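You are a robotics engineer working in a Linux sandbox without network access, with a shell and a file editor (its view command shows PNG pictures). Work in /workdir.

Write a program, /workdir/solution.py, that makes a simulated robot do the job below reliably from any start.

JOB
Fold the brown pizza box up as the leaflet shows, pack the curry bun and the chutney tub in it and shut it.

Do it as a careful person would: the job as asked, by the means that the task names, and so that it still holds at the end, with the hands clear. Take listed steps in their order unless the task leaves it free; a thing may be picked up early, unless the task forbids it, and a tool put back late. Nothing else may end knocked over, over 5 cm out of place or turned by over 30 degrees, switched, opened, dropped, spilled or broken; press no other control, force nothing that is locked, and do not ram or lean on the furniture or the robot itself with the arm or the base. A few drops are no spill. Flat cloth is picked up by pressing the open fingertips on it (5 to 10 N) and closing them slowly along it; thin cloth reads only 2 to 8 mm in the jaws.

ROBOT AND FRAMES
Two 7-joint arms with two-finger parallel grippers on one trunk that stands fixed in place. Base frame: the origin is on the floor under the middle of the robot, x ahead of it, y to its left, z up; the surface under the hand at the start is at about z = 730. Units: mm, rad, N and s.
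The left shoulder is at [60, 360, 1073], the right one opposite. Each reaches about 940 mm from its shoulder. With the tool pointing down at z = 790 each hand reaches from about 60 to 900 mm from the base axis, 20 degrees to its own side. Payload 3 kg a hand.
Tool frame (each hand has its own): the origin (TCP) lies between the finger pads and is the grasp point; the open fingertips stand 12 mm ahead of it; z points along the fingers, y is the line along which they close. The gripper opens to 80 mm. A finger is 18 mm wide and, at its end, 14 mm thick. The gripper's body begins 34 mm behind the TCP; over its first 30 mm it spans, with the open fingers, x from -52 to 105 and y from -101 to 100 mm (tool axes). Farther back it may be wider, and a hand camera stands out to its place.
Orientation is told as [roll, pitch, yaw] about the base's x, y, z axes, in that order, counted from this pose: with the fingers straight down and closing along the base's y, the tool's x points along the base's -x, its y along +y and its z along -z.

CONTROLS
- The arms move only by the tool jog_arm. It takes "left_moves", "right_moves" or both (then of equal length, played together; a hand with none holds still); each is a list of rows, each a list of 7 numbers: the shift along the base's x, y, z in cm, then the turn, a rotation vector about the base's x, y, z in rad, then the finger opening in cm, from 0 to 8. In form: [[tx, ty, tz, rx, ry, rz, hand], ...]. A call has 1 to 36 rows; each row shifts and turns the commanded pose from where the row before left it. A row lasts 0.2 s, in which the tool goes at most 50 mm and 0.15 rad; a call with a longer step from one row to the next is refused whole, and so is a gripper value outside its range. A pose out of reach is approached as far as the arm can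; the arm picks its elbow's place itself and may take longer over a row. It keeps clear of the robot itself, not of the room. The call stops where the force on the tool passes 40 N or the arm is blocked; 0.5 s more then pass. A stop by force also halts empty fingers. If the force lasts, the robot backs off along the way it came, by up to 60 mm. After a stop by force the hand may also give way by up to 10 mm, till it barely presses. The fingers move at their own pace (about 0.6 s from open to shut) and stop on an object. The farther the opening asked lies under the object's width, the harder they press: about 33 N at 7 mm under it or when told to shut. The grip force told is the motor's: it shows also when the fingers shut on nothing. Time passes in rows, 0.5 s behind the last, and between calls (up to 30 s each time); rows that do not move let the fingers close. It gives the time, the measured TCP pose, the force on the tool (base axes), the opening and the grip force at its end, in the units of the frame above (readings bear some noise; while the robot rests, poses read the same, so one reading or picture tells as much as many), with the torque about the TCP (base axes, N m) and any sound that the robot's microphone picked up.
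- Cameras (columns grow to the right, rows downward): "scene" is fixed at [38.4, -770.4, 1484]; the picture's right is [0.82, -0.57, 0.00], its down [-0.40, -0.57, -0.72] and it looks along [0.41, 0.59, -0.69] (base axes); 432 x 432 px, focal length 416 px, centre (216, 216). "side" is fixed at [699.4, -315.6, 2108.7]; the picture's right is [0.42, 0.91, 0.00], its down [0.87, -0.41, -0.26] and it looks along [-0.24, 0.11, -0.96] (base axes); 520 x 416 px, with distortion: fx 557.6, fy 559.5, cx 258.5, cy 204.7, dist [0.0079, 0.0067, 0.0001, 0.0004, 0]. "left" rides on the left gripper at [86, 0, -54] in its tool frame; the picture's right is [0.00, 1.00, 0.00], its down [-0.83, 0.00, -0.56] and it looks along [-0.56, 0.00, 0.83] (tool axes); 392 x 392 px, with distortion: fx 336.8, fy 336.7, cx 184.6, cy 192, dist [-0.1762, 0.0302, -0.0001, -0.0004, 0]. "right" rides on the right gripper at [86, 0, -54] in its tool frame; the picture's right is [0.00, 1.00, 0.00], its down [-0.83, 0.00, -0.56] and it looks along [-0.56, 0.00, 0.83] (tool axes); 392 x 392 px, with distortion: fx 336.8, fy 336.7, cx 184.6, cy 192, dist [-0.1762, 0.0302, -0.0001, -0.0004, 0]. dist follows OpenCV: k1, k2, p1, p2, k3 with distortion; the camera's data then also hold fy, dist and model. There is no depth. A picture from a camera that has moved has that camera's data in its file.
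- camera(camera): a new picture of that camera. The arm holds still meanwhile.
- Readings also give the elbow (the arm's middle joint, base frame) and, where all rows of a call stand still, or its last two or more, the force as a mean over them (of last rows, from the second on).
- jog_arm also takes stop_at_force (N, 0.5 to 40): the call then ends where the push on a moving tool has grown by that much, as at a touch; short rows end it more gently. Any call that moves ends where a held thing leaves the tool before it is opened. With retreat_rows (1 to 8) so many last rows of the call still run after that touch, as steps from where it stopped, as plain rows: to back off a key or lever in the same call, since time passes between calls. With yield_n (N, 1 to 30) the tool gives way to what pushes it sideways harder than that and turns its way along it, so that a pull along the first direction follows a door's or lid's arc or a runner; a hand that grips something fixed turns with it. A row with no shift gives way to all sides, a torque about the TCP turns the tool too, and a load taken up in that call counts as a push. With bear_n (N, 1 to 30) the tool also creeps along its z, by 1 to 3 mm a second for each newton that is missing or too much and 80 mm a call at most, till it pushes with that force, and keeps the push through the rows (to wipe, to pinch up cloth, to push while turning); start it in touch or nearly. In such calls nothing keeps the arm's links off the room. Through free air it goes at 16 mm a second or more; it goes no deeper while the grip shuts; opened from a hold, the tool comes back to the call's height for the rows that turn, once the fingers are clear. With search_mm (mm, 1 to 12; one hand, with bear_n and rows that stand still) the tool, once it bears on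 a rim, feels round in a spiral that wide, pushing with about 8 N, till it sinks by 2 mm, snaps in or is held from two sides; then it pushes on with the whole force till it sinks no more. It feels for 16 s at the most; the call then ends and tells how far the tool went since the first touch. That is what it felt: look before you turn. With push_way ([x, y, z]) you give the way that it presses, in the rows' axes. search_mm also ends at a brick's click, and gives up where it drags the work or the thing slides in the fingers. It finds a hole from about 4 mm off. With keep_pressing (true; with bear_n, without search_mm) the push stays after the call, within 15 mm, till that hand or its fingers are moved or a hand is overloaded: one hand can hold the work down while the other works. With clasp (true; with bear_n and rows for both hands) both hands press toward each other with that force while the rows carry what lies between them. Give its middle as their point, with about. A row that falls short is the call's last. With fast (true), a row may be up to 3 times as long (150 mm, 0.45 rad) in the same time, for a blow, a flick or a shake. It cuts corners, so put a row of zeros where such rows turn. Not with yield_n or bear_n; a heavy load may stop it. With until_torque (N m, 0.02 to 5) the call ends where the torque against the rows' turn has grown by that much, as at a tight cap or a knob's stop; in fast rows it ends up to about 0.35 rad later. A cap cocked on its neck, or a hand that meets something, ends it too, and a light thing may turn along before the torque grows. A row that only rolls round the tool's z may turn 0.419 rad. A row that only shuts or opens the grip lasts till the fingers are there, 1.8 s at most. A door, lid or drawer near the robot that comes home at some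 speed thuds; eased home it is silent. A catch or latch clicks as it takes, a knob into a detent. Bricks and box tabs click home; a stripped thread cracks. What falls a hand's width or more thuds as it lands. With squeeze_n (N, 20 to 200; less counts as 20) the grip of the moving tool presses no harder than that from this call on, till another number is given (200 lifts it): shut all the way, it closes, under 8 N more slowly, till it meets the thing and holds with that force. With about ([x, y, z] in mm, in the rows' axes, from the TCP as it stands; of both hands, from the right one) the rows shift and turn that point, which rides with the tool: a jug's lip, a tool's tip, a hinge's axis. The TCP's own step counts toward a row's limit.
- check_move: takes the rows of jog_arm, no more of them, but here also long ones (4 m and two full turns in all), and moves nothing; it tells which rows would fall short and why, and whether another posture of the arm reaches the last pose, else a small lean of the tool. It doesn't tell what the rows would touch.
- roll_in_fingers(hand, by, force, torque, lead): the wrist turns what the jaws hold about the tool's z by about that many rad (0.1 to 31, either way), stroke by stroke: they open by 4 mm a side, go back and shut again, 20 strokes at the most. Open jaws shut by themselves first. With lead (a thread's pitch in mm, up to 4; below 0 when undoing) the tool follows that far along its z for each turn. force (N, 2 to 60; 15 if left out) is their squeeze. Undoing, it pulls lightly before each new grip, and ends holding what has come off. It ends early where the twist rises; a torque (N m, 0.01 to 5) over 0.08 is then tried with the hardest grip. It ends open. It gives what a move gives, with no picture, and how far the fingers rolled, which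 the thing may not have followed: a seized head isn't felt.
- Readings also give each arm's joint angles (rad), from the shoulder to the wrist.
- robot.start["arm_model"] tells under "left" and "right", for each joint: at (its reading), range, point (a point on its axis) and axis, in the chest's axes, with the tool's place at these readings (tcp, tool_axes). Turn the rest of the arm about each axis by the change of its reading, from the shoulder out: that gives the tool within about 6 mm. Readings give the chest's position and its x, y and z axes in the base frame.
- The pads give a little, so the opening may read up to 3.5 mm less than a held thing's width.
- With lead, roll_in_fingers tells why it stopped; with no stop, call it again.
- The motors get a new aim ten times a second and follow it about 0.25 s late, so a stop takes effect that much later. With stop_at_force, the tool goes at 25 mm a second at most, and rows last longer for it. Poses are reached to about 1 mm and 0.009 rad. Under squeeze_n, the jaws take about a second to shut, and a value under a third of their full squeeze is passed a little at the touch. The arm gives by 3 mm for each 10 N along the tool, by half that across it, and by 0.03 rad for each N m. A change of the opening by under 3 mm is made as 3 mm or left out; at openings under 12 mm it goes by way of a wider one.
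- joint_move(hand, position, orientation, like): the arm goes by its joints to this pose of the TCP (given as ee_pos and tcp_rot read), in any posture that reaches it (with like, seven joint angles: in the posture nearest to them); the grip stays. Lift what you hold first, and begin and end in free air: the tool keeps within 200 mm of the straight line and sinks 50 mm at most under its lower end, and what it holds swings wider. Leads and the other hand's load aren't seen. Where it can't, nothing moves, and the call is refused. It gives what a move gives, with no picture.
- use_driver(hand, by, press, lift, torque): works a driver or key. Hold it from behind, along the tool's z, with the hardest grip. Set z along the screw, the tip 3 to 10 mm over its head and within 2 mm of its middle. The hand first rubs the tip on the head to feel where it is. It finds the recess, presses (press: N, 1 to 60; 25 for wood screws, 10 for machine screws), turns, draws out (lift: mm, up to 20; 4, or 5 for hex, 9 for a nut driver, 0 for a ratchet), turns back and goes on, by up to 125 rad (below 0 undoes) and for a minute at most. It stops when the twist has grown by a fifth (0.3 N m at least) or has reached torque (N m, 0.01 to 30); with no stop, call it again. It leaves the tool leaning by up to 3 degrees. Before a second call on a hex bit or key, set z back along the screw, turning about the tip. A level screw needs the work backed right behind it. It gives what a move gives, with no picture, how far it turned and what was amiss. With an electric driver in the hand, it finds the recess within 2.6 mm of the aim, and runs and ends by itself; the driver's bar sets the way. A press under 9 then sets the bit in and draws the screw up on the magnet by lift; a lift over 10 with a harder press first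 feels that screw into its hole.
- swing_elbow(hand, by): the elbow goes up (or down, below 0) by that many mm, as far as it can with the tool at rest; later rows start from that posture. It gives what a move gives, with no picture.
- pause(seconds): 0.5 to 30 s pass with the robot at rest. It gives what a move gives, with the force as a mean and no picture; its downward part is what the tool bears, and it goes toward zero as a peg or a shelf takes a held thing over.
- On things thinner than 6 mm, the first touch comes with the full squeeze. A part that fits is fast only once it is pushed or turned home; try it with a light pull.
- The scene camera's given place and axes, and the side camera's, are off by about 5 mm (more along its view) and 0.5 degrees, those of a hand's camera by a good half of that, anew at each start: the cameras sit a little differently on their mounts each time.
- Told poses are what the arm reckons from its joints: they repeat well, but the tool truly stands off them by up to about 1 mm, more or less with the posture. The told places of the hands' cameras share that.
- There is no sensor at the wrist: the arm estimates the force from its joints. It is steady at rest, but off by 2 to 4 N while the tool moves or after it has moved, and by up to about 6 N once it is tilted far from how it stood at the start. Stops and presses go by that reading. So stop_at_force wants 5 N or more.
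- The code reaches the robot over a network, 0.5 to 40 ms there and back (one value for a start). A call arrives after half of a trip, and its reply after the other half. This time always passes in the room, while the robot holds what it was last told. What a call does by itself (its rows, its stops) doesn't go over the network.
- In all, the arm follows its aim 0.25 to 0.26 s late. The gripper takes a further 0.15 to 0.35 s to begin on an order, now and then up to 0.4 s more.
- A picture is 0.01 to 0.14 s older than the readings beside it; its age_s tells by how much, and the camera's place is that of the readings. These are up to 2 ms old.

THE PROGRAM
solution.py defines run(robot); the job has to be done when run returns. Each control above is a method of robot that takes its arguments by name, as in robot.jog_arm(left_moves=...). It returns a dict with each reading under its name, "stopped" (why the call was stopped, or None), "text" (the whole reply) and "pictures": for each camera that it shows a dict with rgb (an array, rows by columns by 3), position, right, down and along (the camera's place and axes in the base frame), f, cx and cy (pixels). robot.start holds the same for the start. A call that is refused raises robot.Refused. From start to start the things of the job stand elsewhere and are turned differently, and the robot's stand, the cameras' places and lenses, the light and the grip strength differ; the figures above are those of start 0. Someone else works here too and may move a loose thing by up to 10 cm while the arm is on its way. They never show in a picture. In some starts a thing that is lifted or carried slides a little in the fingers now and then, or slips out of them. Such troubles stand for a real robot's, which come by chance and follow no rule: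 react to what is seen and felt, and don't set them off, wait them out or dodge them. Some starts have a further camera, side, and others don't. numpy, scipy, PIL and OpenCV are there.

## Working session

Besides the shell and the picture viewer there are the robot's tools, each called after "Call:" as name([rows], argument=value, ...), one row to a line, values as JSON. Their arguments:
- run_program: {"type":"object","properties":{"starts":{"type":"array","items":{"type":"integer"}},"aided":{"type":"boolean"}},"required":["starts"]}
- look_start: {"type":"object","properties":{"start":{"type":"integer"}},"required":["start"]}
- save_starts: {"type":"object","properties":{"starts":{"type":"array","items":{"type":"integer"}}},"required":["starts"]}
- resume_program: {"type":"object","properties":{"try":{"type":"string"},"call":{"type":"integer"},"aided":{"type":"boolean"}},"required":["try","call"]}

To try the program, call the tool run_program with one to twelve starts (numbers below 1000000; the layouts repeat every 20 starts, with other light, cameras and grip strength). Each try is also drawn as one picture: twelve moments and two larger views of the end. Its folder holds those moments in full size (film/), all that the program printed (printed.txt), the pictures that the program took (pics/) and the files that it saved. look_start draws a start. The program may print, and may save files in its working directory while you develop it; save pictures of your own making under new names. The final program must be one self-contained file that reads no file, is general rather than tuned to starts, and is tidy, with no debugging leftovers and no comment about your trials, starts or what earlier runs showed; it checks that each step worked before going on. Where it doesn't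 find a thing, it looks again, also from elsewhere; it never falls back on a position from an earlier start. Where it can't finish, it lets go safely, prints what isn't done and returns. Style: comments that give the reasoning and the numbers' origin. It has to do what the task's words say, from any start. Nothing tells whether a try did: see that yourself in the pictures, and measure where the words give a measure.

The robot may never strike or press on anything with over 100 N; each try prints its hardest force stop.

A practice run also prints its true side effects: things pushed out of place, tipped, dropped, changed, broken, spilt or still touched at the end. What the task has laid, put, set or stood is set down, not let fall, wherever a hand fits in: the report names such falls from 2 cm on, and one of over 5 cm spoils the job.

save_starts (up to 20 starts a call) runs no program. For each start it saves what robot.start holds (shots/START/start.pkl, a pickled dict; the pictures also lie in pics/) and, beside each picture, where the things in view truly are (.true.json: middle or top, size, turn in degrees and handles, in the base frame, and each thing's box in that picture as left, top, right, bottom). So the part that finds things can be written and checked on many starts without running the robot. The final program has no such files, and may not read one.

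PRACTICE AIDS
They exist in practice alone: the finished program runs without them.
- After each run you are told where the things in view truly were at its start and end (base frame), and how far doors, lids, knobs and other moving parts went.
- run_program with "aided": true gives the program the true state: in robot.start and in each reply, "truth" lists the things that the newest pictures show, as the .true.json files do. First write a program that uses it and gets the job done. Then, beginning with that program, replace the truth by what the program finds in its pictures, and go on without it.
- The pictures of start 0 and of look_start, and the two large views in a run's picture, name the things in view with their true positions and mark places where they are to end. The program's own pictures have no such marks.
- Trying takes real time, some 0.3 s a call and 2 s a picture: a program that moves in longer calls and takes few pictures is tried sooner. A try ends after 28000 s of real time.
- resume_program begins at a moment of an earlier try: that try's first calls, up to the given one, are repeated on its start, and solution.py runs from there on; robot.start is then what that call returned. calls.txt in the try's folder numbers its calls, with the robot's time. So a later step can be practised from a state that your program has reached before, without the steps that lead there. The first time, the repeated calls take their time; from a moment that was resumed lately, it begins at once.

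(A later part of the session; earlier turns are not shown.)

```bash
cd /workdir && sed -n 330,714p src/e_job.py
```

```text
            self.believe(self.box.but(zip(Box.PLACE, goal)))
            hands.fly(RIGHT, self.view(RIGHT, self.REST_V[RIGHT]))
            hands.set_frame(0, 0, 0)
            drawn_back = start[0], min(start[1], goal[1]), start[2]     # or a corner swings into the board
            hands.go(LEFT, *[(turn_z(yaw) @ vec(-BASE_U, 0, 9) + (x, y, 0), turn_z(yaw) @ ACROSS[LEFT])
                             for x, y, yaw in np.linspace(drawn_back, goal, 13)], step=15)
            hands.set_frame(*goal)
            self.unpinch(LEFT, NEAR, 0, ACROSS[LEFT])
            self.look_from(LEFT, 110)
        raise Failed('the box does not follow the hand')

    # ---- folding

    def drag_up(self, edge):
        """The fingertip stands on the table beside a flat panel, is pressed against its cut edge and takes it up by
        friction. That takes about 14 N on the edge; the held box stands up to 21."""
        hands, hand, depth = self.hands, edge.hand, edge.depth
        self.descend(hand, *edge.finger(depth + 7, 8), edge.grip)
        # The edge is only 3 mm high: the finger first feels for the table's level, as the arm reckons it.
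        hands.go(hand, *[edge.finger(depth + 6, up) for up in (2.5, *np.arange(1.6, -2.1, -0.9))], step=3)
        level = np.clip(hands.tip(hand)[2] - edge.finger(0, 0)[0][2], -1, 1)
        bite = [edge.against(0, into, -level - up) for into, up in ((-6, 0.8), (3.5, 0.8), (3.5, -2.5), (6, -2.5))]
        hands.go(hand, *bite, step=2.5)
        into = 6
        for _ in range(2):      # the arms give 1 mm for 2 to 4 N
            into += np.clip((21 - hands.force(hand) @ edge.facing) / 2.8, -3, 4)
            hands.go(hand, edge.against(0, into, 2.5 - level), step=2.5)
        hands.go(hand, *[(edge if angle <= 20 else edge.whole).against(angle, into + angle / 20, 2.5 - level)
                         for angle in range(6, 49, 7)], step=8)
        hands.go(hand, edge.finger(depth + 10, 35), step=20)
        self.rise(hand)

    def pry(self, edge, hold, view_v):
        """Gets a flat panel to stay off the table; from 6 degrees on a finger's corner finds its way under it. A crease
        keeps about 0.56 of what it is bent past 10 degrees."""
        for _ in range(6):
            hold()
            if self.box[edge.panel] > 6:
                return
            self.drag_up(edge)
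            self.look_from(edge.hand, view_v, {edge.panel: (0, 28)})
        raise Failed('its edge does not come off the table')

    def bend(self, edge, top, under, dwell=0, press=()):
        """Slides the finger under a pried panel and carries it over to the angle top. The longer the crease is
        kept there, the less it springs back."""
        hands, hand, depth, rest = self.hands, edge.hand, edge.depth, self.box[edge.panel]
        out = depth * cos_sin(rest)[0]
        self.descend(hand, *edge.finger(out + 8, 8), edge.grip)
        way = [edge.against(angle, 5, under) for angle in (*range(20, top, 10), top) if angle > rest]
        hands.go(hand, edge.finger(out + 5, 2), edge.finger(out - 3, 2), *way, *press, step=6)
        if dwell:
            hands.wait(dwell)
        hands.go(hand, *[edge.against(angle, 5, under) for angle in range(top - 10, 60, -15)],
                 edge.finger(0.8 * depth + 5, 0.75 * depth), edge.finger(0.8 * depth + 5, depth + 30), step=20)

    def fold_side(self, sign):
        """Bent as far as the holding hand leaves room, a side stays up at about 70 degrees."""
        edge = Edge(('side', sign), LEFT, (sign * BASE_U, 53), (sign, 0), SIDE_DEEP)
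        self.pry(edge, lambda: self.hold(RIGHT, -53), 130)
        self.bend(edge, 128, 10, dwell=20)
        self.look_from(LEFT, 130, {edge.panel: (0, 90)}, u=80 * sign)       # from the middle, its angle hardly shows
        check(self.box[edge.panel] > 50, 'it does not stay up')

    def fold_ears(self, end, top, dwell=0):
        """The outer finger of the half open hand sweeps each ear round its crease up to the angle top, 36 mm out from
        the crease and at half the side's height. The side leans outward, and the ear's path with it."""
        hands, hand, grip = self.hands, LEFT if end == FRONT else RIGHT, 50
        if end == FRONT:
            self.hold(RIGHT, -64, force=24)
        else:
            self.hold(LEFT, 64 if self.box['front wall'] else 112, force=18)
        height = 25
        hands.fly(hand, hands.reachable(hand, (0, end * 170, 75)), (0, end * 170, height), tool=ACROSS[hand], grip=grip)
        for sign in (FAR, NEAR):
            slope = 1 / math.tan(math.radians(self.box['side', sign] + 5))

            def roll(angle):
                """Takes the wrist away from the leaflet, or from the shoulder; less so over the other ear."""
                return turn_y(-sign * np.interp(angle, (0, 60), (15, 7)))

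            def against(angle, gap=0.0):
                c, s = cos_sin(angle)
                clear = FINGER_THICK / 2 * abs(c) + FINGER_WIDE / 2 * abs(s) + CARD / 2 + gap
                u, v = BASE_U + 30 * slope - 36 * s + clear * c, SIDE_V + 36 * c + clear * s
                finger = vec(sign * u, end * v, height + 22 * slope * s)
                return (finger - roll(angle)[:, 0] * sign * (grip + FINGER_THICK) / 2,
                        roll(angle) @ leaning(hand, min(angle / 8, 14)))

            def beyond(angle, gap):
                """The same, drawn back past the ear's tip."""
                u, _, w = against(angle, gap)[0]
                return (u, end * 170, w), roll(angle) @ ACROSS[hand]

            first = max(self.box['ear', sign, end] - 25, 0)
            hands.go(hand, beyond(first, 14), against(first, 14), step=20)
            hands.go(hand, *map(against, np.linspace(first, top, 11)), step=15)
            if dwell:
                hands.wait(dwell)
            hands.go(hand, *map(against, range(top - 15, 44, -15)), against(45, 10), beyond(45, 10), step=20)
        hands.go(hand, hands.reachable(hand, (0, end * 170, 75)))
        ears = [('ear', sign, end) for sign in (FAR, NEAR)]
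        self.believe(self.box.but(dict.fromkeys(ears, 0.63 * (top - 30) + 1.5 * dwell)))        # what the crease keeps
        self.look_from(hand, 130 * end, dict.fromkeys(ears, (0, 110)))
        check(min(self.box[ear] for ear in ears) > 35, 'an ear still stands out')

    def fold_front_wall(self):
        """Lifted by its edge, between the tabs, the strip first gives at the wall top. From there it is taken up as a
        whole, or the inner wall's crease would go soft and later take all the bend. A wall that stays low is pushed
        flat by the ears."""
        depth = FRONT_EDGE_V - BASE_V
        whole = Edge('front wall', LEFT, (12, BASE_V), (0, 1), depth, turn=20)
        edge = Edge('wall top', LEFT, (12, TOP_V), (0, 1), FRONT_EDGE_V - TOP_V, turn=20, whole=whole)
        self.pry(edge, lambda: self.hold(RIGHT, -64), 170)
        self.bend(Edge('front wall', LEFT, (0, BASE_V), (0, 1), depth), 110, 15, dwell=10)
        self.believe(self.box.but({'wall top': 14}))        # left over from prying
        self.look_from(LEFT, 170, {'front wall': (0, 90)})
        check(self.box['front wall'] > 35, 'it does not stay up')

    def lock_inner_wall(self):
        """The inner wall goes over the ears and down, till its tabs are in their slots."""
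        if self.box['front wall'] < 30 and not self.box['inner wall']:
            self.fold_front_wall()
        self.release()
        if self.box['front wall'] < 75:
            self.tuck_inner_wall()
            self.seat_tabs()
        elif self.hands.clicks < 2:     # one for each tab
            self.straddle_walls()
            self.seat_tabs()
        walls = dict.fromkeys(('front wall', ('side', FAR), ('side', NEAR)), (45, 95))
        self.look_from(RIGHT, -130, walls)
        check(min(self.box[name] for name in walls) > 80, 'the walls spring open')

    def straddle_walls(self):
        """Brings the left jaws down round the front wall and the inner wall."""
        self.hands.fly(LEFT, (0, 80, max(self.hands.tip(LEFT)[2], 65)), (0, 80, 60), tool=DOWN, grip=40)
        self.hands.go(LEFT, (0, 80, 7.5), step=5)

    def tuck_inner_wall(self):
        """The rear finger pushes the inner wall over and down. Meanwhile the right hand sets one side after the other
        upright, so that its ear gets between the two walls."""
        hands, grasp = self.hands, (-65, leaning(RIGHT, 15))
        hands.clicks = 0
        self.pinch_side(RIGHT, FAR, *grasp)
        hands.shift(RIGHT, 0, 0, -7, step=2)        # presses the box onto the table with about 18 N
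        hands.fly(LEFT, (0, 205, 110), (0, 205, 47), tool=DOWN, grip=30)
        # (v, w) along the arc of the inner wall's edge, as first the front wall rises and then its top bends over.
        roof = ((169, 50), (149, 62), (129, 72), (114, 76), (103, 71), (95, 64), (90, 57), (87, 52))
        if self.box['inner wall']:      # bent over before, it stands lower
            roof = ((160, 30), (140, 38), (128, 44), (118, 52), (99, 53), (87, 52))
        hands.go(LEFT, *[(0, v, w) for v, w in roof], step=6)
        hands.shift(RIGHT, 0, 0, 7, step=3)
        self.unpinch(RIGHT, FAR, *grasp)
        self.pinch_side(RIGHT, NEAR, *grasp)
        self.believe(self.box.but(LOCKED))
        hands.go(LEFT, (0, 83, 45), (0, 81, 38), (0, 80, 30), (0, 80, 7.5), step=3)
        self.unpinch(RIGHT, NEAR, *grasp)
        hands.fly(RIGHT, self.view(RIGHT, -150, 90))

    def seat_tabs(self):
        """With the jaws round the two walls: squeezes them together, which brings the tabs over their slots,
        and draws the inner one down till they catch. A push on the wall's top clicks them home if that did not."""
        hands = self.hands
        for _ in range(self.TRIES + 1):
            hands.go(LEFT, *[(0, 85, 7.5)] * 8, grip=0, squeeze_n=200, step=2)
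            if hands.opening(LEFT) > 13:        # three layers are 9 mm; the tabs may jam on the base before that
                hands.jaws(LEFT, hands.opening(LEFT) + 6)
                continue
            hands.jaws(LEFT, 0, squeeze_n=20)       # the layers then slide on each other from about 24 N on
            hands.press(LEFT, 30, lambda: hands.clicks >= 2 or hands.tip(LEFT)[2] < CARD + 2)
            hands.go(LEFT, hands.tip(LEFT), step=3)
            hands.jaws(LEFT, 20, rows=5)
            if hands.holds(LEFT):       # a wall that springs back pushes the jaws open
                continue
            hands.go(LEFT, (0, 85, 65), step=20)
            for u in (0, -45, 45):      # the middle, then over each tab
                if hands.clicks < 2:
                    hands.fly(LEFT, (u, 88, 56), grip=0)
                    hands.go(LEFT, (u, 88, WALL_TOP - 1), step=2)
                    firm = hands.press(LEFT, 22) > 15 and abs(hands.tip(LEFT)[2] - WALL_TOP) < 3
                    hands.go(LEFT, (u, 88, 65), step=10)
                    check(firm, 'the wall has sprung open')
            if hands.clicks >= 2:
                return
            self.straddle_walls()
        raise Failed('the tabs do not click home')

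    def fold_wing(self, sign):
        """A wing has to stand square by itself to pass inside the side: it is pressed nearly flat for a while. Being
        short, it takes a harder push than a side; at its slanted shoulder that push points at the holding hand."""
        edge = Edge(('wing', sign), LEFT, (sign * WING_U, SHOULDER_V), (sign, 0), SHOULDER_DEEP, SHOULDER_SLANT)
        self.pry(edge, lambda: self.hold(RIGHT, -272, u=-9 * sign, grip=72), -100)      # clear of both wings' sweep
        edge = Edge(edge.panel, LEFT, (sign * WING_U, -174), (sign, 0), WING_DEEP)
        self.bend(edge, 160, 7, dwell=20, press=[edge.finger(-26, up) for up in (9, 7, 5)])
        self.look_from(LEFT, -100, {edge.panel: (0, 110)}, u=75 * sign)
        check(self.box[edge.panel] > 82, 'it springs back too far')

    def fold_flap(self):
        """The flap has to stay about 15 degrees short of square: its spring is what holds the lid shut."""
        self.hands.swing = Hands.HALF_SWING
        self.pry(Edge('flap', RIGHT, (35, FLAP_V), (0, -1), FLAP_DEEP, turn=-20), lambda: self.hold(LEFT, -185), -380)
        self.bend(Edge('flap', RIGHT, (0, FLAP_V), (0, -1), FLAP_DEEP), 145, 8)
        self.release()
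        self.look_from(RIGHT, -380, {'flap': (0, 110)}, u=75)
        check(self.box['flap'] > 50, 'it springs back too far')

    def raise_lid(self):
        """The lid is lifted by its far wing till it stays off the table, then pushed upright from behind."""
        hands = self.hands
        hands.swing = Hands.LEAST_SWING
        self.hold(LEFT, 55, force=16)
        if self.box['back wall'] < 12:      # too low for a finger to get behind it
            def by_wing(angle):
                """The hand turns along with the lid, nearly."""
                return on_lid(angle, 0, 127, WING_U, 13.5), leaning(RIGHT, 15 - 0.8 * angle)

            tip, tool = by_wing(0)
            hands.fly(RIGHT, tip + (0, -13, 50), tool=tool, grip=30)
            hands.go(RIGHT, tip, step=15)
            hands.jaws(RIGHT, 0, rows=5, squeeze_n=20)
            check(CARD - 2 < hands.opening(RIGHT) < CARD + 5, 'the wing is not between the jaws')
            hands.go(RIGHT, *map(by_wing, (*range(5, 71, 6), *range(64, 21, -7))), step=25)
            hands.jaws(RIGHT, 30)
            hands.shift(RIGHT, *hands.aimed_tool(RIGHT)[:, 2] * -50)
            self.look_from(RIGHT, -300, {'back wall': (0, 45)})
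            check(self.box['back wall'] > 12, 'the lid falls back onto the table')

        tool = leaning(RIGHT, 30)

        def behind(angle):
            """Past upright, the back wall stands against the ears and the lid's own crease gives."""
            return on_lid(min(angle, 90), max(angle - 90, 0), 160) - turn_x(30) @ vec(0, FINGER_WIDE / 2, 0)

        first = self.box['back wall'] - 4
        hands.fly(RIGHT, behind(first) + (0, -50, 90), behind(first) + (0, -45, 0), tool=tool, grip=NARROW)
        hands.go(RIGHT, *map(behind, np.linspace(first, 103, 13)), step=20)
        hands.wait(30)      # the crease sets
        clear = behind(35) + (0, -40, 0)
        hands.go(RIGHT, *map(behind, np.linspace(95, 35, 8)), clear, clear + (0, 0, 60), step=25)
        self.release()
        self.look_from(RIGHT, -320, {'back wall': (0, 80)}, height=200)
        check(self.box['back wall'] > 30, 'the back wall does not stay up')

    # ---- packing

    def search(self, thing):
        """Looks where the thing was last seen, then round there, then all over the left hand's part of the table."""
        hands, last = self.hands, self.last_seen[thing]
        views = [(x, y, 260) for y in (120, 320, -100) for x in (400, 600)]
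        if last is not None:
            views = [(*last[:2], 150), (*last[:2], 260)] + views
        hands.set_frame(0, 0, 0)
        for x, y, height in views:
            # Its camera stands 86 mm aside and looks 34 degrees inward: this brings the place between the fingers.
            hands.fly(LEFT, hands.reachable(LEFT, (x, y - 20 + 0.25 * height, height)), tool=ACROSS[LEFT], grip=OPEN)
            place = thing.find(self.picture(LEFT))
            if place is not None:
                return place
        raise Failed('it is nowhere to be seen')

    def hover(self, thing, place):
        """Comes close over the thing, jaws across it, till a last look finds it still there. Gives its frame."""
        hands = self.hands
        for _ in range(4):
            yaw = (place[3] + 135) % 180 - 135 if thing is BUN else 0      # least turn to how it goes into the box
            hands.set_frame(*place[:2], yaw)
            hands.fly(LEFT, (20, 0, 85), tool=DOWN, grip=72)
            seen = thing.find(self.picture(LEFT))
            if seen is not None and np.linalg.norm(seen[:2] - place[:2]) < 15:      # a far look is that uncertain
                frame = *seen[:2], yaw + ((seen[3] - yaw + 90) % 180 - 90 if thing is BUN else 0)
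                hands.set_frame(*frame)
                self.last_seen[thing] = seen
                return frame
            place = self.search(thing) if seen is None else seen
        raise Failed('it does not lie still')

    def in_tray(self, thing, place):
        """Whether the thing stands on the base, clear of where wings and flap come down."""
        u, v, _ = turn_z(-self.box['yaw']) @ (place[:3] - vec(self.box['x'], self.box['y'], 0))
        extent = np.linalg.norm(turn_z(place[3] - self.box['yaw']) * thing.half_axes, axis=1)
        return abs(u) + extent[0] < 76 and -84 < v - extent[1] and v + extent[1] < 72 and place[2] < 12

    def take(self, thing):
        """Takes the thing that lies under the hand, and gives the height of its foot."""
        hands = self.hands
        hands.fly(LEFT, (0, 0, 50), tool=DOWN)
        foot = hands.touch_down(LEFT)       # on the board, the table or the card
        check(foot < BOARD + 6, 'a finger meets it from above')
        hands.go(LEFT, (0, 0, foot + 4.5), step=3)
        hands.jaws(LEFT, 56, squeeze_n=20)      # just short of either thing, so that the last step is a small one
        hands.jaws(LEFT, thing.grip)
        for _ in range(4):      # jaws that take a soft thing for a rigid one press on for a moment, then come back
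            hands.wait(1)
            if hands.opening(LEFT) > thing.grip - 1:
                break
        check(hands.holds(LEFT), 'the jaws close on nothing')
        return foot

    def bring(self, frame, spot, tool, over_foot):
        """Lifts what the hand holds well over the walls and sets its foot down on the spot."""
        hands, height = self.hands, WALL_TOP + 20 + over_foot
        hands.fly(LEFT, (*hands.tip(LEFT)[:2], height), step=10, loaded=True)
        hands.set_frame(*frame)
        hands.fly(LEFT, (*spot[:2], height), tool=tool, step=20, loaded=True)
        hands.fly(LEFT, vec(*spot) + (0, 0, over_foot + 5), step=10, loaded=True)
        hands.fly(LEFT, vec(*spot) + (0, 0, over_foot), step=2)

    def pack(self, thing):
        """The bun goes lengthwise into the near half, the tub beside it: both stay clear of wings and flap."""
        hands = self.hands
        u, tool = (-24, ACROSS[LEFT]) if thing is BUN else (40, DOWN)
        place = self.search(thing)
        if self.in_tray(thing, place):
            return
        source = self.hover(thing, place)
        foot = self.take(thing)
        over_foot = hands.tip(LEFT)[2] - foot
        try:
            self.bring(self.box.place, (u, -5, CARD), tool, over_foot)
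        except Failed:
            if hands.holds(LEFT):
                self.bring(source, (0, 0, foot), DOWN, over_foot)
            raise
        hands.jaws(LEFT, 62, rows=4)        # wide open, a finger would meet the wall or the other thing
        hands.go(LEFT, (u, -5, 90), step=20)
        hands.fly(LEFT, self.view(LEFT, 30, 150), grip=OPEN)
        picture = self.picture(LEFT)
        self.fit(self.box, [picture, self.picture(RIGHT)])
        place = self.last_seen[thing] = thing.find(picture)
        check(place is not None and self.in_tray(thing, place), 'it does not lie inside the tray')

    # ---- shutting

    def shut(self):
        """The front finger of the open right hand brings the lid over, while the left fingertips keep the tray from
        sliding. It stays over the lid till that is seen to stay down: a lid that springs open again is hard to shut."""
        hands = self.hands
        back_wall, first = self.box['back wall'], self.box['back wall'] + self.box['lid'] - 7

        def pushing(angle):
            """angle counts back wall and lid together. The finger backs toward the crease to make room."""
            wall = min(back_wall + angle - first - 7, 90)
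            along, lean = np.interp(angle, (110, 145, 160), (160, 87, 76)), np.interp(angle, (130, 160), (30, 20))
            corner = OPEN / 2 + FINGER_THICK * (180 - angle > lean)
            return on_lid(wall, angle - wall, along) - turn_x(lean) @ vec(0, corner, 0), turn_x(lean) @ DOWN

        # The left hand comes from the front, lying back by 60 degrees with its camera on top, out of the lid's sweep.
        hands.fly(LEFT, ((0, 170, 130), DOWN), ((0, 170, 130), ACROSS[RIGHT]),
                  ((0, 125, 70), turn_x(-60) @ ACROSS[RIGHT]), grip=NARROW)
        hands.go(LEFT, (0, 96, 45), step=8)
        tip, tool = pushing(first)
        hands.fly(RIGHT, tip + (0, -50, 70), tip + (0, -25, 0), tool=tool, grip=OPEN)
        hands.go(RIGHT, *map(pushing, np.linspace(first, 150, 20)), step=15, stop_at_force=20)
        hands.fly(RIGHT, pushing(160), step=3, stop_at_force=12)        # a wing that lands on a side stops it
        hands.go(LEFT, (0, 122, 45), step=10)
        for _ in range(self.TRIES):
            try:
                self.tuck_flap(pushing)
            except Failed as trouble:
                print(f'The lid does not go down: {trouble}')
            hands.fly(RIGHT, pushing(160), step=5)
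            hands.fly(LEFT, (0, 135, hands.tip(LEFT)[2]), (0, 150, 130), step=20)
            self.believe(self.box.but({'back wall': 89, 'lid': 91, 'flap': 88}))
            self.look((LEFT, RIGHT), {'lid': (64, 96)})
            if self.box['back wall'] + self.box['lid'] > 172:       # 180 is level; a flap on the wall leaves 168
                hands.fly(RIGHT, (0, -110, 150), step=20)
                return
        raise Failed('the lid does not stay down')

    def tuck_flap(self, pushing):
        """With the lid 14 degrees short of level, the flap's edge swings 5 mm or more over the front wall. The left
        fingertips, whose upper corner stands 8 mm higher than their middle, follow its arc till it is behind the wall,
        and keep it there while the lid comes down. A flap that lands on the wall stops the right hand."""
        hands = self.hands
        hands.fly(LEFT, (0, 122, 68), step=20)
        hands.fly(RIGHT, pushing(166), step=3, stop_at_force=12)
        hands.go(LEFT, (0, 110, 67), (0, 97, 60), (0, 82.5, 59.5), step=3)
        hands.fly_together({LEFT: (0, 82.5, 56.5), RIGHT: pushing(172)}, grip=None, step=1, stop_at_force=15)
        hands.go(LEFT, (0, 125, 59), step=5)
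        hands.go(RIGHT, pushing(180), step=1, stop_at_force=20)


def run(robot):
    Job(robot).work()
```

```bash
cd /workdir && cat src/c_things.py src/d_hands.py; cat tmp/probe_s.py; cat dev/ed.py
```

```text
# ------------------------------------------------------------------------------- the bun and the tub

def bun_coloured(rgb):
    """The crust has hardly any blue; board and card have over half as much as green, the floor little green."""
    red, green, blue = np.moveaxis(rgb, -1, 0)
    return (blue < 0.47 * green) & (green > 0.52 * red) & (green < 0.92 * red) & (green > 30)


def lid_coloured(rgb):
    red, green, blue = np.moveaxis(rgb, -1, 0)
    return (green > 1.15 * red + 5) & (green > 1.12 * blue + 5)


class Thing:
    """A thing to pack. Its coloured part is close to an ellipsoid with the given half axes (the first one
    the longest), whose middle stands that high over the thing's foot. grip is the opening that holds it."""

    def __init__(self, name, coloured, half_axes, middle, grip):
        self.name, self.coloured, self.half_axes, self.middle, self.grip = name, coloured, vec(*half_axes), middle, grip

    def find(self, picture):
        """Foot (x, y, height over the table) and yaw of the patch that has the thing's shape, or None."""
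        mask = self.coloured(cv2.GaussianBlur(picture.rgb, (0, 0), 1.0)).astype(np.uint8)
        mask = cv2.morphologyEx(mask, cv2.MORPH_OPEN, np.ones((3, 3)))
        fits = []
        for contour in cv2.findContours(mask, cv2.RETR_EXTERNAL, cv2.CHAIN_APPROX_NONE)[0]:
            if cv2.contourArea(contour) > 250:
                # Glare bites notches out of the patch: only points on its hull are on the true outline.
                hull, pixels = cv2.convexHull(contour), contour[:, 0].astype(float)
                pixels = pixels[[cv2.pointPolygonTest(hull, tuple(pixel), True) < 1.5 for pixel in pixels]]
                rays = picture.rays(pixels)
                own = picture.within(pixels, 2) & ~picture.hidden(rays)
                if own.sum() > 0.6 * cv2.arcLength(hull, True) / 1.1:       # points of a contour lie 1.1 pixels apart
                    fits.append(self._fit(picture.view()[0], rays[own]))
        # The outline has to be met within 3 % of the size, by a thing that stands about at the table's height.
        fits = [(miss, place) for miss, place in fits if miss < 0.03 and -25 < place[2] < 40]
        return min(fits, key=lambda fit: fit[0])[1] if fits else None

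    def _fit(self, eye, rays):
        """Squeezed so that the ellipsoid is a ball of radius 1, each ray of the outline grazes it."""
        def misses(place):
            squeeze = turn_z(place[3]) / self.half_axes
            to_middle = (place[:3] + (0, 0, TABLE_Z + self.middle) - eye) @ squeeze
            return np.linalg.norm(np.cross(unit(rays @ squeeze), to_middle), axis=1) - 1

        spots = eye[:2] + rays[:, :2] * (TABLE_Z + self.middle - eye[2]) / np.minimum(rays[:, 2:], -0.1)
        longest = np.linalg.eigh(np.cov(spots.T))[1][:, 1]
        guess = vec(*spots.mean(axis=0), 0, math.degrees(math.atan2(longest[1], longest[0])))
        # Started from zero, the search takes small first steps and does not leap to the eye, where all rays graze.
        fit = least_squares(lambda by: misses(guess + by), np.zeros(4), x_scale=4, loss='cauchy', f_scale=0.03,
                            max_nfev=40)
        return np.median(np.abs(fit.fun)), guess + fit.x


BOARD = 12.0        # thickness of the serving board
# Squeezed by 4 mm the bun pushes back with about 1.5 N: three times what carries it, and far from the 7 N that
# dent it. The tub is 43 mm across under its lid.
BUN = Thing('curry bun', bun_coloured, (50.5, 26, 15), 15, grip=47.7)
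TUB = Thing('chutney tub', lid_coloured, (23.5, 23.5, 4), 27, grip=41)


# ---------------------------------------------------------------------------------------- moving

class Hands:
    """Moves the hands. Places are those of the fingertips' middle, in the frame last set."""

    # Joint angles. With the elbows swung out the hands can work 100 mm apart, else only 200.
    POSTURE = {LEFT: vec(-0.68, 0.28, 1.32, 2.34, -0.4, 0.78, -0.65),
               RIGHT: vec(1.3, -0.88, -1.4, 2.55, -1.02, 1.1, -0.95)}
    # How far the right elbow swings out: in that posture, and less once the hands work farther apart.
    FULL_SWING, HALF_SWING, LEAST_SWING = 245, 175, 70
    ELBOW_ARM = 290         # radius of the elbow's swing
    SHOULDER = {LEFT: vec(60, 360), RIGHT: vec(60, -360)}
    REACH = 795             # from the shoulder, level, with the fingers down on the table
    ROWS_A_CALL = 36
    ROW_TURN = 0.13         # rad, under the 0.15 allowed

    def __init__(self, robot):
        self.robot = robot
        self.reading = robot.start
        self.aim = {hand: self.pose(hand) for hand in (LEFT, RIGHT)}
        self.grip = {LEFT: OPEN, RIGHT: OPEN}
        self.swing = self.FULL_SWING
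        self.clicks = 0
        self.set_frame(0, 0, 0)

    def set_frame(self, x, y, yaw):
        self.origin, self.axes = vec(x, y, TABLE_Z), turn_z(yaw)

    def pose(self, hand):
        """Measured TCP and tool axes in the base frame."""
        turn = Rotation.from_euler('xyz', self.reading[hand + '_tcp_rot']).as_matrix()
        return vec(*self.reading[hand + '_ee_pos']), turn @ DOWN

    def _tip_of(self, tcp, tool):
        return self.axes.T @ (tcp + TIP_AHEAD * tool[:, 2] - self.origin)

    def tip(self, hand):
        return self._tip_of(*self.pose(hand))

    def aimed_tip(self, hand):
        return self._tip_of(*self.aim[hand])

    def aimed_tool(self, hand):
        return self.axes.T @ self.aim[hand][1]

    def force(self, hand):
        return self.axes.T @ vec(*self.reading[hand + '_contact_force'])

    def opening(self, hand):
        return self.reading[hand + '_opening']

    def grip_force(self, hand):
        return self.reading[hand + '_grip_force']

    def reachable(self, hand, tip, easy=False):
        """The nearest place at that height which the arm reaches with the fingers down; if easy, without drawing its
        elbow in. The higher the hand, the sooner the arm meets the body: the limits are measured with check_move."""
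        away = (self.origin + self.axes @ vec(*tip))[:2] - self.SHOULDER[hand]
        distance = np.linalg.norm(away)
        least = np.interp(tip[2], (10, 45, 75, 170), (290, 335, 340, 345) if easy else (245, 277, 305, 320))
        return vec(*tip) + self.axes.T @ vec(*unit(away), 0) * (np.clip(distance, least, self.REACH) - distance)

    def _placed(self, tip, tool):
        tool = self.axes @ tool
        return self.origin + self.axes @ vec(*tip) - TIP_AHEAD * tool[:, 2], tool

    def _rows(self, hand, stops, tool, grip, step, least=1):
        """Rows through the stops: each a place, or a pair of a place and tool axes. grip may be one for each."""
        tool = self.aimed_tool(hand) if tool is None else tool
        grip = self.grip[hand] if grip is None else grip
        rows, (tcp, axes) = [], self.aim[hand]
        for stop, opening in zip(stops, np.broadcast_to(grip, len(stops))):
            to_tcp, to_axes = self._placed(*stop) if len(stop) == 2 else self._placed(stop, tool)
            shift, turn = to_tcp - tcp, Rotation.from_matrix(to_axes @ axes.T).as_rotvec()
            count = max(least, math.ceil(np.linalg.norm(shift) / step), math.ceil(np.linalg.norm(turn) / self.ROW_TURN))
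            rows += [[float(n) for n in (*shift / count / 10, *turn / count, opening / 10)]] * count
            tcp, axes = to_tcp, to_axes
        return rows

    def _play(self, rows, **options):
        """Runs each hand's rows. Fails where the robot stops them, or ends over 6 mm short for want of reach."""
        length = max(map(len, rows.values()))
        rows = {hand: own + [[0.0] * 6 + own[-1][6:]] * (length - len(own)) for hand, own in rows.items()}
        for first in range(0, length, self.ROWS_A_CALL):
            part = {hand: own[first:first + self.ROWS_A_CALL] for hand, own in rows.items()}
            self.reading = self.robot.jog_arm(**{hand + '_moves': own for hand, own in part.items()}, **options)
            self.clicks += self.reading['text'].count('click')
            for hand, own in part.items():
                tcp, axes = self.aim[hand]
                for row in own:
                    tcp, axes = tcp + 10 * vec(*row[:3]), Rotation.from_rotvec(row[3:6]).as_matrix() @ axes
                self.aim[hand], self.grip[hand] = (tcp, axes), 10 * own[-1][6]
            short = [f'{key}: {text}' for key, text in self.reading.items() if 'out of reach' in key]
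            if self.reading['stopped'] or short and max(map(self._off_aim, part)) > 6:
                self.aim = {hand: self.pose(hand) for hand in self.aim}
                trouble = self.reading['stopped'] or short[0]
                raise (Lost if 'left the tool' in trouble else Failed)(trouble)

    def _off_aim(self, hand):
        """How many mm the hand stands off its aim, at the TCP or 100 mm from it."""
        (tcp, axes), (aimed_tcp, aimed_axes) = self.pose(hand), self.aim[hand]
        return max(np.linalg.norm(tcp - aimed_tcp), 100 * np.abs(axes - aimed_axes).max())

    def go(self, hand, *stops, tool=None, grip=None, step=40, **options):
        """Through the stops, at most step mm a row."""
        self._play({hand: self._rows(hand, stops, tool, grip, step)}, **options)

    def fly(self, hand, *stops, loaded=False, **options):
        """A move in free air, which can be made over again after a false alarm. The arm settles about 1 mm off its
        aim; taking the measured pose as the aim makes the next move correct that."""
        for _ in range(4):
            arrived = False
            with contextlib.suppress(Lost):
                self.go(hand, *stops, **options)
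                self.aim[hand], arrived = self.pose(hand), True
            check(not loaded or self.holds(hand), 'it has slipped out of the jaws')
            if arrived:
                return
        raise Failed('the move is stopped again and again')

    def fly_together(self, stops, grip=OPEN, step=40, **options):
        """Each hand to its stop, in step with the other, so that they keep their distance on the way."""
        count = max(len(self._rows(hand, [stop], None, grip, step)) for hand, stop in stops.items())
        self._play({hand: self._rows(hand, [stop], None, grip, step, count) for hand, stop in stops.items()}, **options)
        self.aim.update({hand: self.pose(hand) for hand in stops})

    def shift(self, hand, *by, **options):
        self.go(hand, self.aimed_tip(hand) + by, **options)

    def jaws(self, hand, grip, rows=3, **options):
        """The jaws go on to their opening even where the call is stopped for a lost load."""
        with contextlib.suppress(Lost):
            self.go(hand, *[self.aimed_tip(hand)] * rows, grip=grip, **options)

    def holds(self, hand):
        """Empty jaws read under 0.3 N. The reading is noisy, so a low one is taken again."""
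        for _ in range(4):
            if self.grip_force(hand) > 0.5:
                return True
            self.wait(0.5)
        return False

    def press(self, hand, force, enough=lambda: False):
        """From a light touch, bears down till the hand pushes with that force. Gives the force reached."""
        for _ in range(4):
            missing = force - self.force(hand)[2]
            if missing > 2 and not enough():
                self.shift(hand, 0, 0, -missing / 3.3, step=2)      # the arm gives 3 mm or more for 10 N
        return self.force(hand)[2]

    def touch_down(self, hand):
        """Lowers the hand slowly till it meets something; gives the fingertips' height there."""
        with contextlib.suppress(Failed):
            self.shift(hand, 0, 0, -4 - self.tip(hand)[2], step=2.5, stop_at_force=6)
        return self.tip(hand)[2]

    def wait(self, seconds):
        self.reading = self.robot.pause(seconds=seconds)

    def extra_swing(self):
        """How much farther than wanted the right elbow stands out of the upright plane through shoulder and hand. It
        drifts outward with the moves, and the arm draws it in when the hand comes close to the body."""
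        x, y = unit(self.pose(RIGHT)[0][:2] - self.SHOULDER[RIGHT])
        return (vec(*self.reading['right_elbow'][:2]) - self.SHOULDER[RIGHT]) @ (y, -x) - self.swing

    def limit_swing(self):
        """Lifts the right elbow back to its swing: the cameras do not see what stands in the room on that side."""
        if self.extra_swing() > 10:
            rise = math.sqrt(max(self.ELBOW_ARM ** 2 - (self.swing + self.extra_swing()) ** 2, 100 ** 2))
            wanted_rise = math.sqrt(self.ELBOW_ARM ** 2 - self.swing ** 2)
            self.reading = self.robot.swing_elbow(hand=RIGHT, by=wanted_rise - rise)
            self.aim[RIGHT] = self.pose(RIGHT)

    def take_posture(self, hand, tip, tool):
        """In stages of 0.6 rad a joint at most, so that the hand does not swing wide on the way."""
        tcp, axes = self._placed(tip, tool)
        angles = Rotation.from_matrix(axes @ DOWN.T).as_euler('xyz')
        joints = vec(*self.reading[hand + '_joint angles'])
        stages = math.ceil(np.abs(self.POSTURE[hand] - joints).max() / 0.6)
        for like in np.linspace(joints, self.POSTURE[hand], stages + 1)[1:]:
            self.reading = self.robot.joint_move(hand=hand, position=tcp.tolist(), orientation=angles.tolist(),
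                                                 like=like.tolist())
            self.aim[hand] = self.pose(hand)
            if self.reading['stopped']:
                raise Failed(self.reading['stopped'])

def run(robot):
    spy = Spy(robot); job = DevJob(spy); spy.hands = H = job.hands; spy.fits = []
    out = open('jaws.txt', 'w', buffering=1)
    H.grip[LEFT] = 41
    def say(tag):
        r = robot.camera(camera='left'); t = [t for t in r['truth'] if t['name'] == 'chutney tub']
        print(tag, H.tip(LEFT), H.force(LEFT), H.opening(LEFT), H.grip_force(LEFT), t and (t[0]['centre'], t[0]['tilt']), file=out)
    def move(*by, **o):
        try: H.shift(LEFT, *by, **o)
        except Failed as e: print('STOP', str(e)[:90], file=out)
    say('start')
    H.jaws(LEFT, 62, rows=4); say('open')
    move(0, 0, 15, step=5); say('lift')
    move(0, 0, -15, step=5); say('down')
    for i in range(3):
        move(0, 0, -1.5, step=2); say('press')
    move(0, 0, 19.5, step=5); say('lift')
def edit(f, *pairs):
    f = '/workdir/' + f; s = open(f).read()
    for a, b in (pairs[0] if isinstance(pairs[0], list) else pairs):
        assert s.count(a) == 1, (s.count(a), a)
        s = s.replace(a, b)
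    open(f, 'w').write(s)
def between(f, a, b, new):
    """replaces from the start of a up to the start of b"""
    f = '/workdir/' + f; s = open(f).read(); assert s.count(a) == 1, (s.count(a), a)
    i = s.index(a); j = s.index(b, i + 1); open(f, 'w').write(s[:i] + new + s[j:])
```

View /workdir/runs/100_start103/film.png

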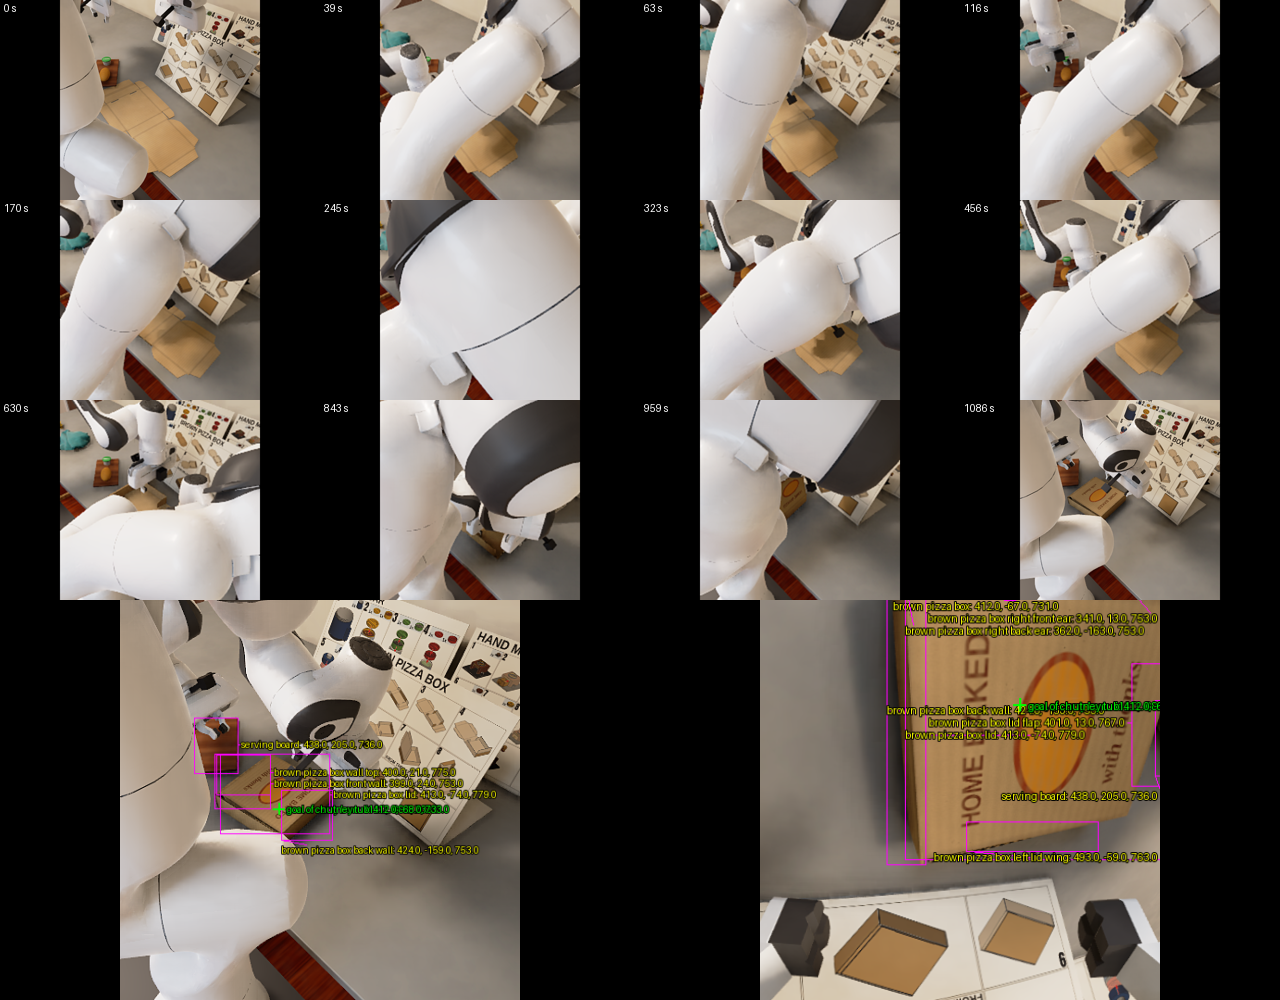

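```bash
cd /workdir && cat runs/100_start103/printed.txt; ls runs/100_start103/; ls runs/100_start103/pics | grep png | tail -40 | tr '\n' ' '; tail -32 runs/100_start103/calls.txt | cut -c1-220
```

```text
Could not fold the near side up: stopped in row 2 (right hand): the force on the tool passed its limit at 40 N (the readings are from after the stop); the commanded pose is now the measured one
Could not fold the far side up: stopped in row 5 (right hand): the force on the tool passed its limit at 40 N (the readings are from after the stop); the commanded pose is now the measured one
Could not fold the far side up: the box is not seen where it was
Could not fold the flap: it springs back too far
Could not fold the flap: it springs back too far
The box is folded, packed and shut.
calls.txt
film
film.png
pics
printed.txt
solution.py
415_left.png 425_left.png 432_left.png 436_right.png 437_left.png 451_left.png 461_left.png 468_left.png 473_left.png 474_right.png 490_right.png 498_right.png 499_left.png 509_left.png 510_right.png 513_left.png 514_right.png 528_right.png 529_left.png 539_left.png 540_right.png 543_left.png 544_right.png 558_right.png 559_left.png 562_left.png 563_right.png 575_right.png 585_right.png 586_left.png 588_left.png 590_left.png 607_left.png 608_right.png 610_left.png 612_left.png 627_left.png 628_right.png 645_left.png 646_right.png 563 1010.9 s jog_arm
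564 1011.9 s jog_arm
565 1013.8 s jog_arm
566 1015.7 s jog_arm
567 1017.2 s pause
568 1019.0 s jog_arm
569 1023.0 s jog_arm
570 1024.7 s jog_arm
571 1025.9 s jog_arm
572 1027.6 s jog_arm
573 1029.1 s jog_arm
574 1032.3 s jog_arm
575 1032.3 s camera
576 1032.3 s camera
577 1042.9 s jog_arm
578 1044.4 s jog_arm
579 1047.8 s jog_arm
580 1063.2 s jog_arm
581 1064.0 s jog_arm
582 1065.6 s jog_arm
583 1066.7 s jog_arm
584 1067.6 s jog_arm
585 1068.8 s jog_arm
586 1072.3 s jog_arm
587 1074.4 s jog_arm
588 1076.8 s jog_arm
589 1079.7 s jog_arm
590 1081.4 s jog_arm
591 1083.0 s jog_arm
592 1083.0 s camera
593 1083.0 s camera
594 1085.7 s jog_arm
```

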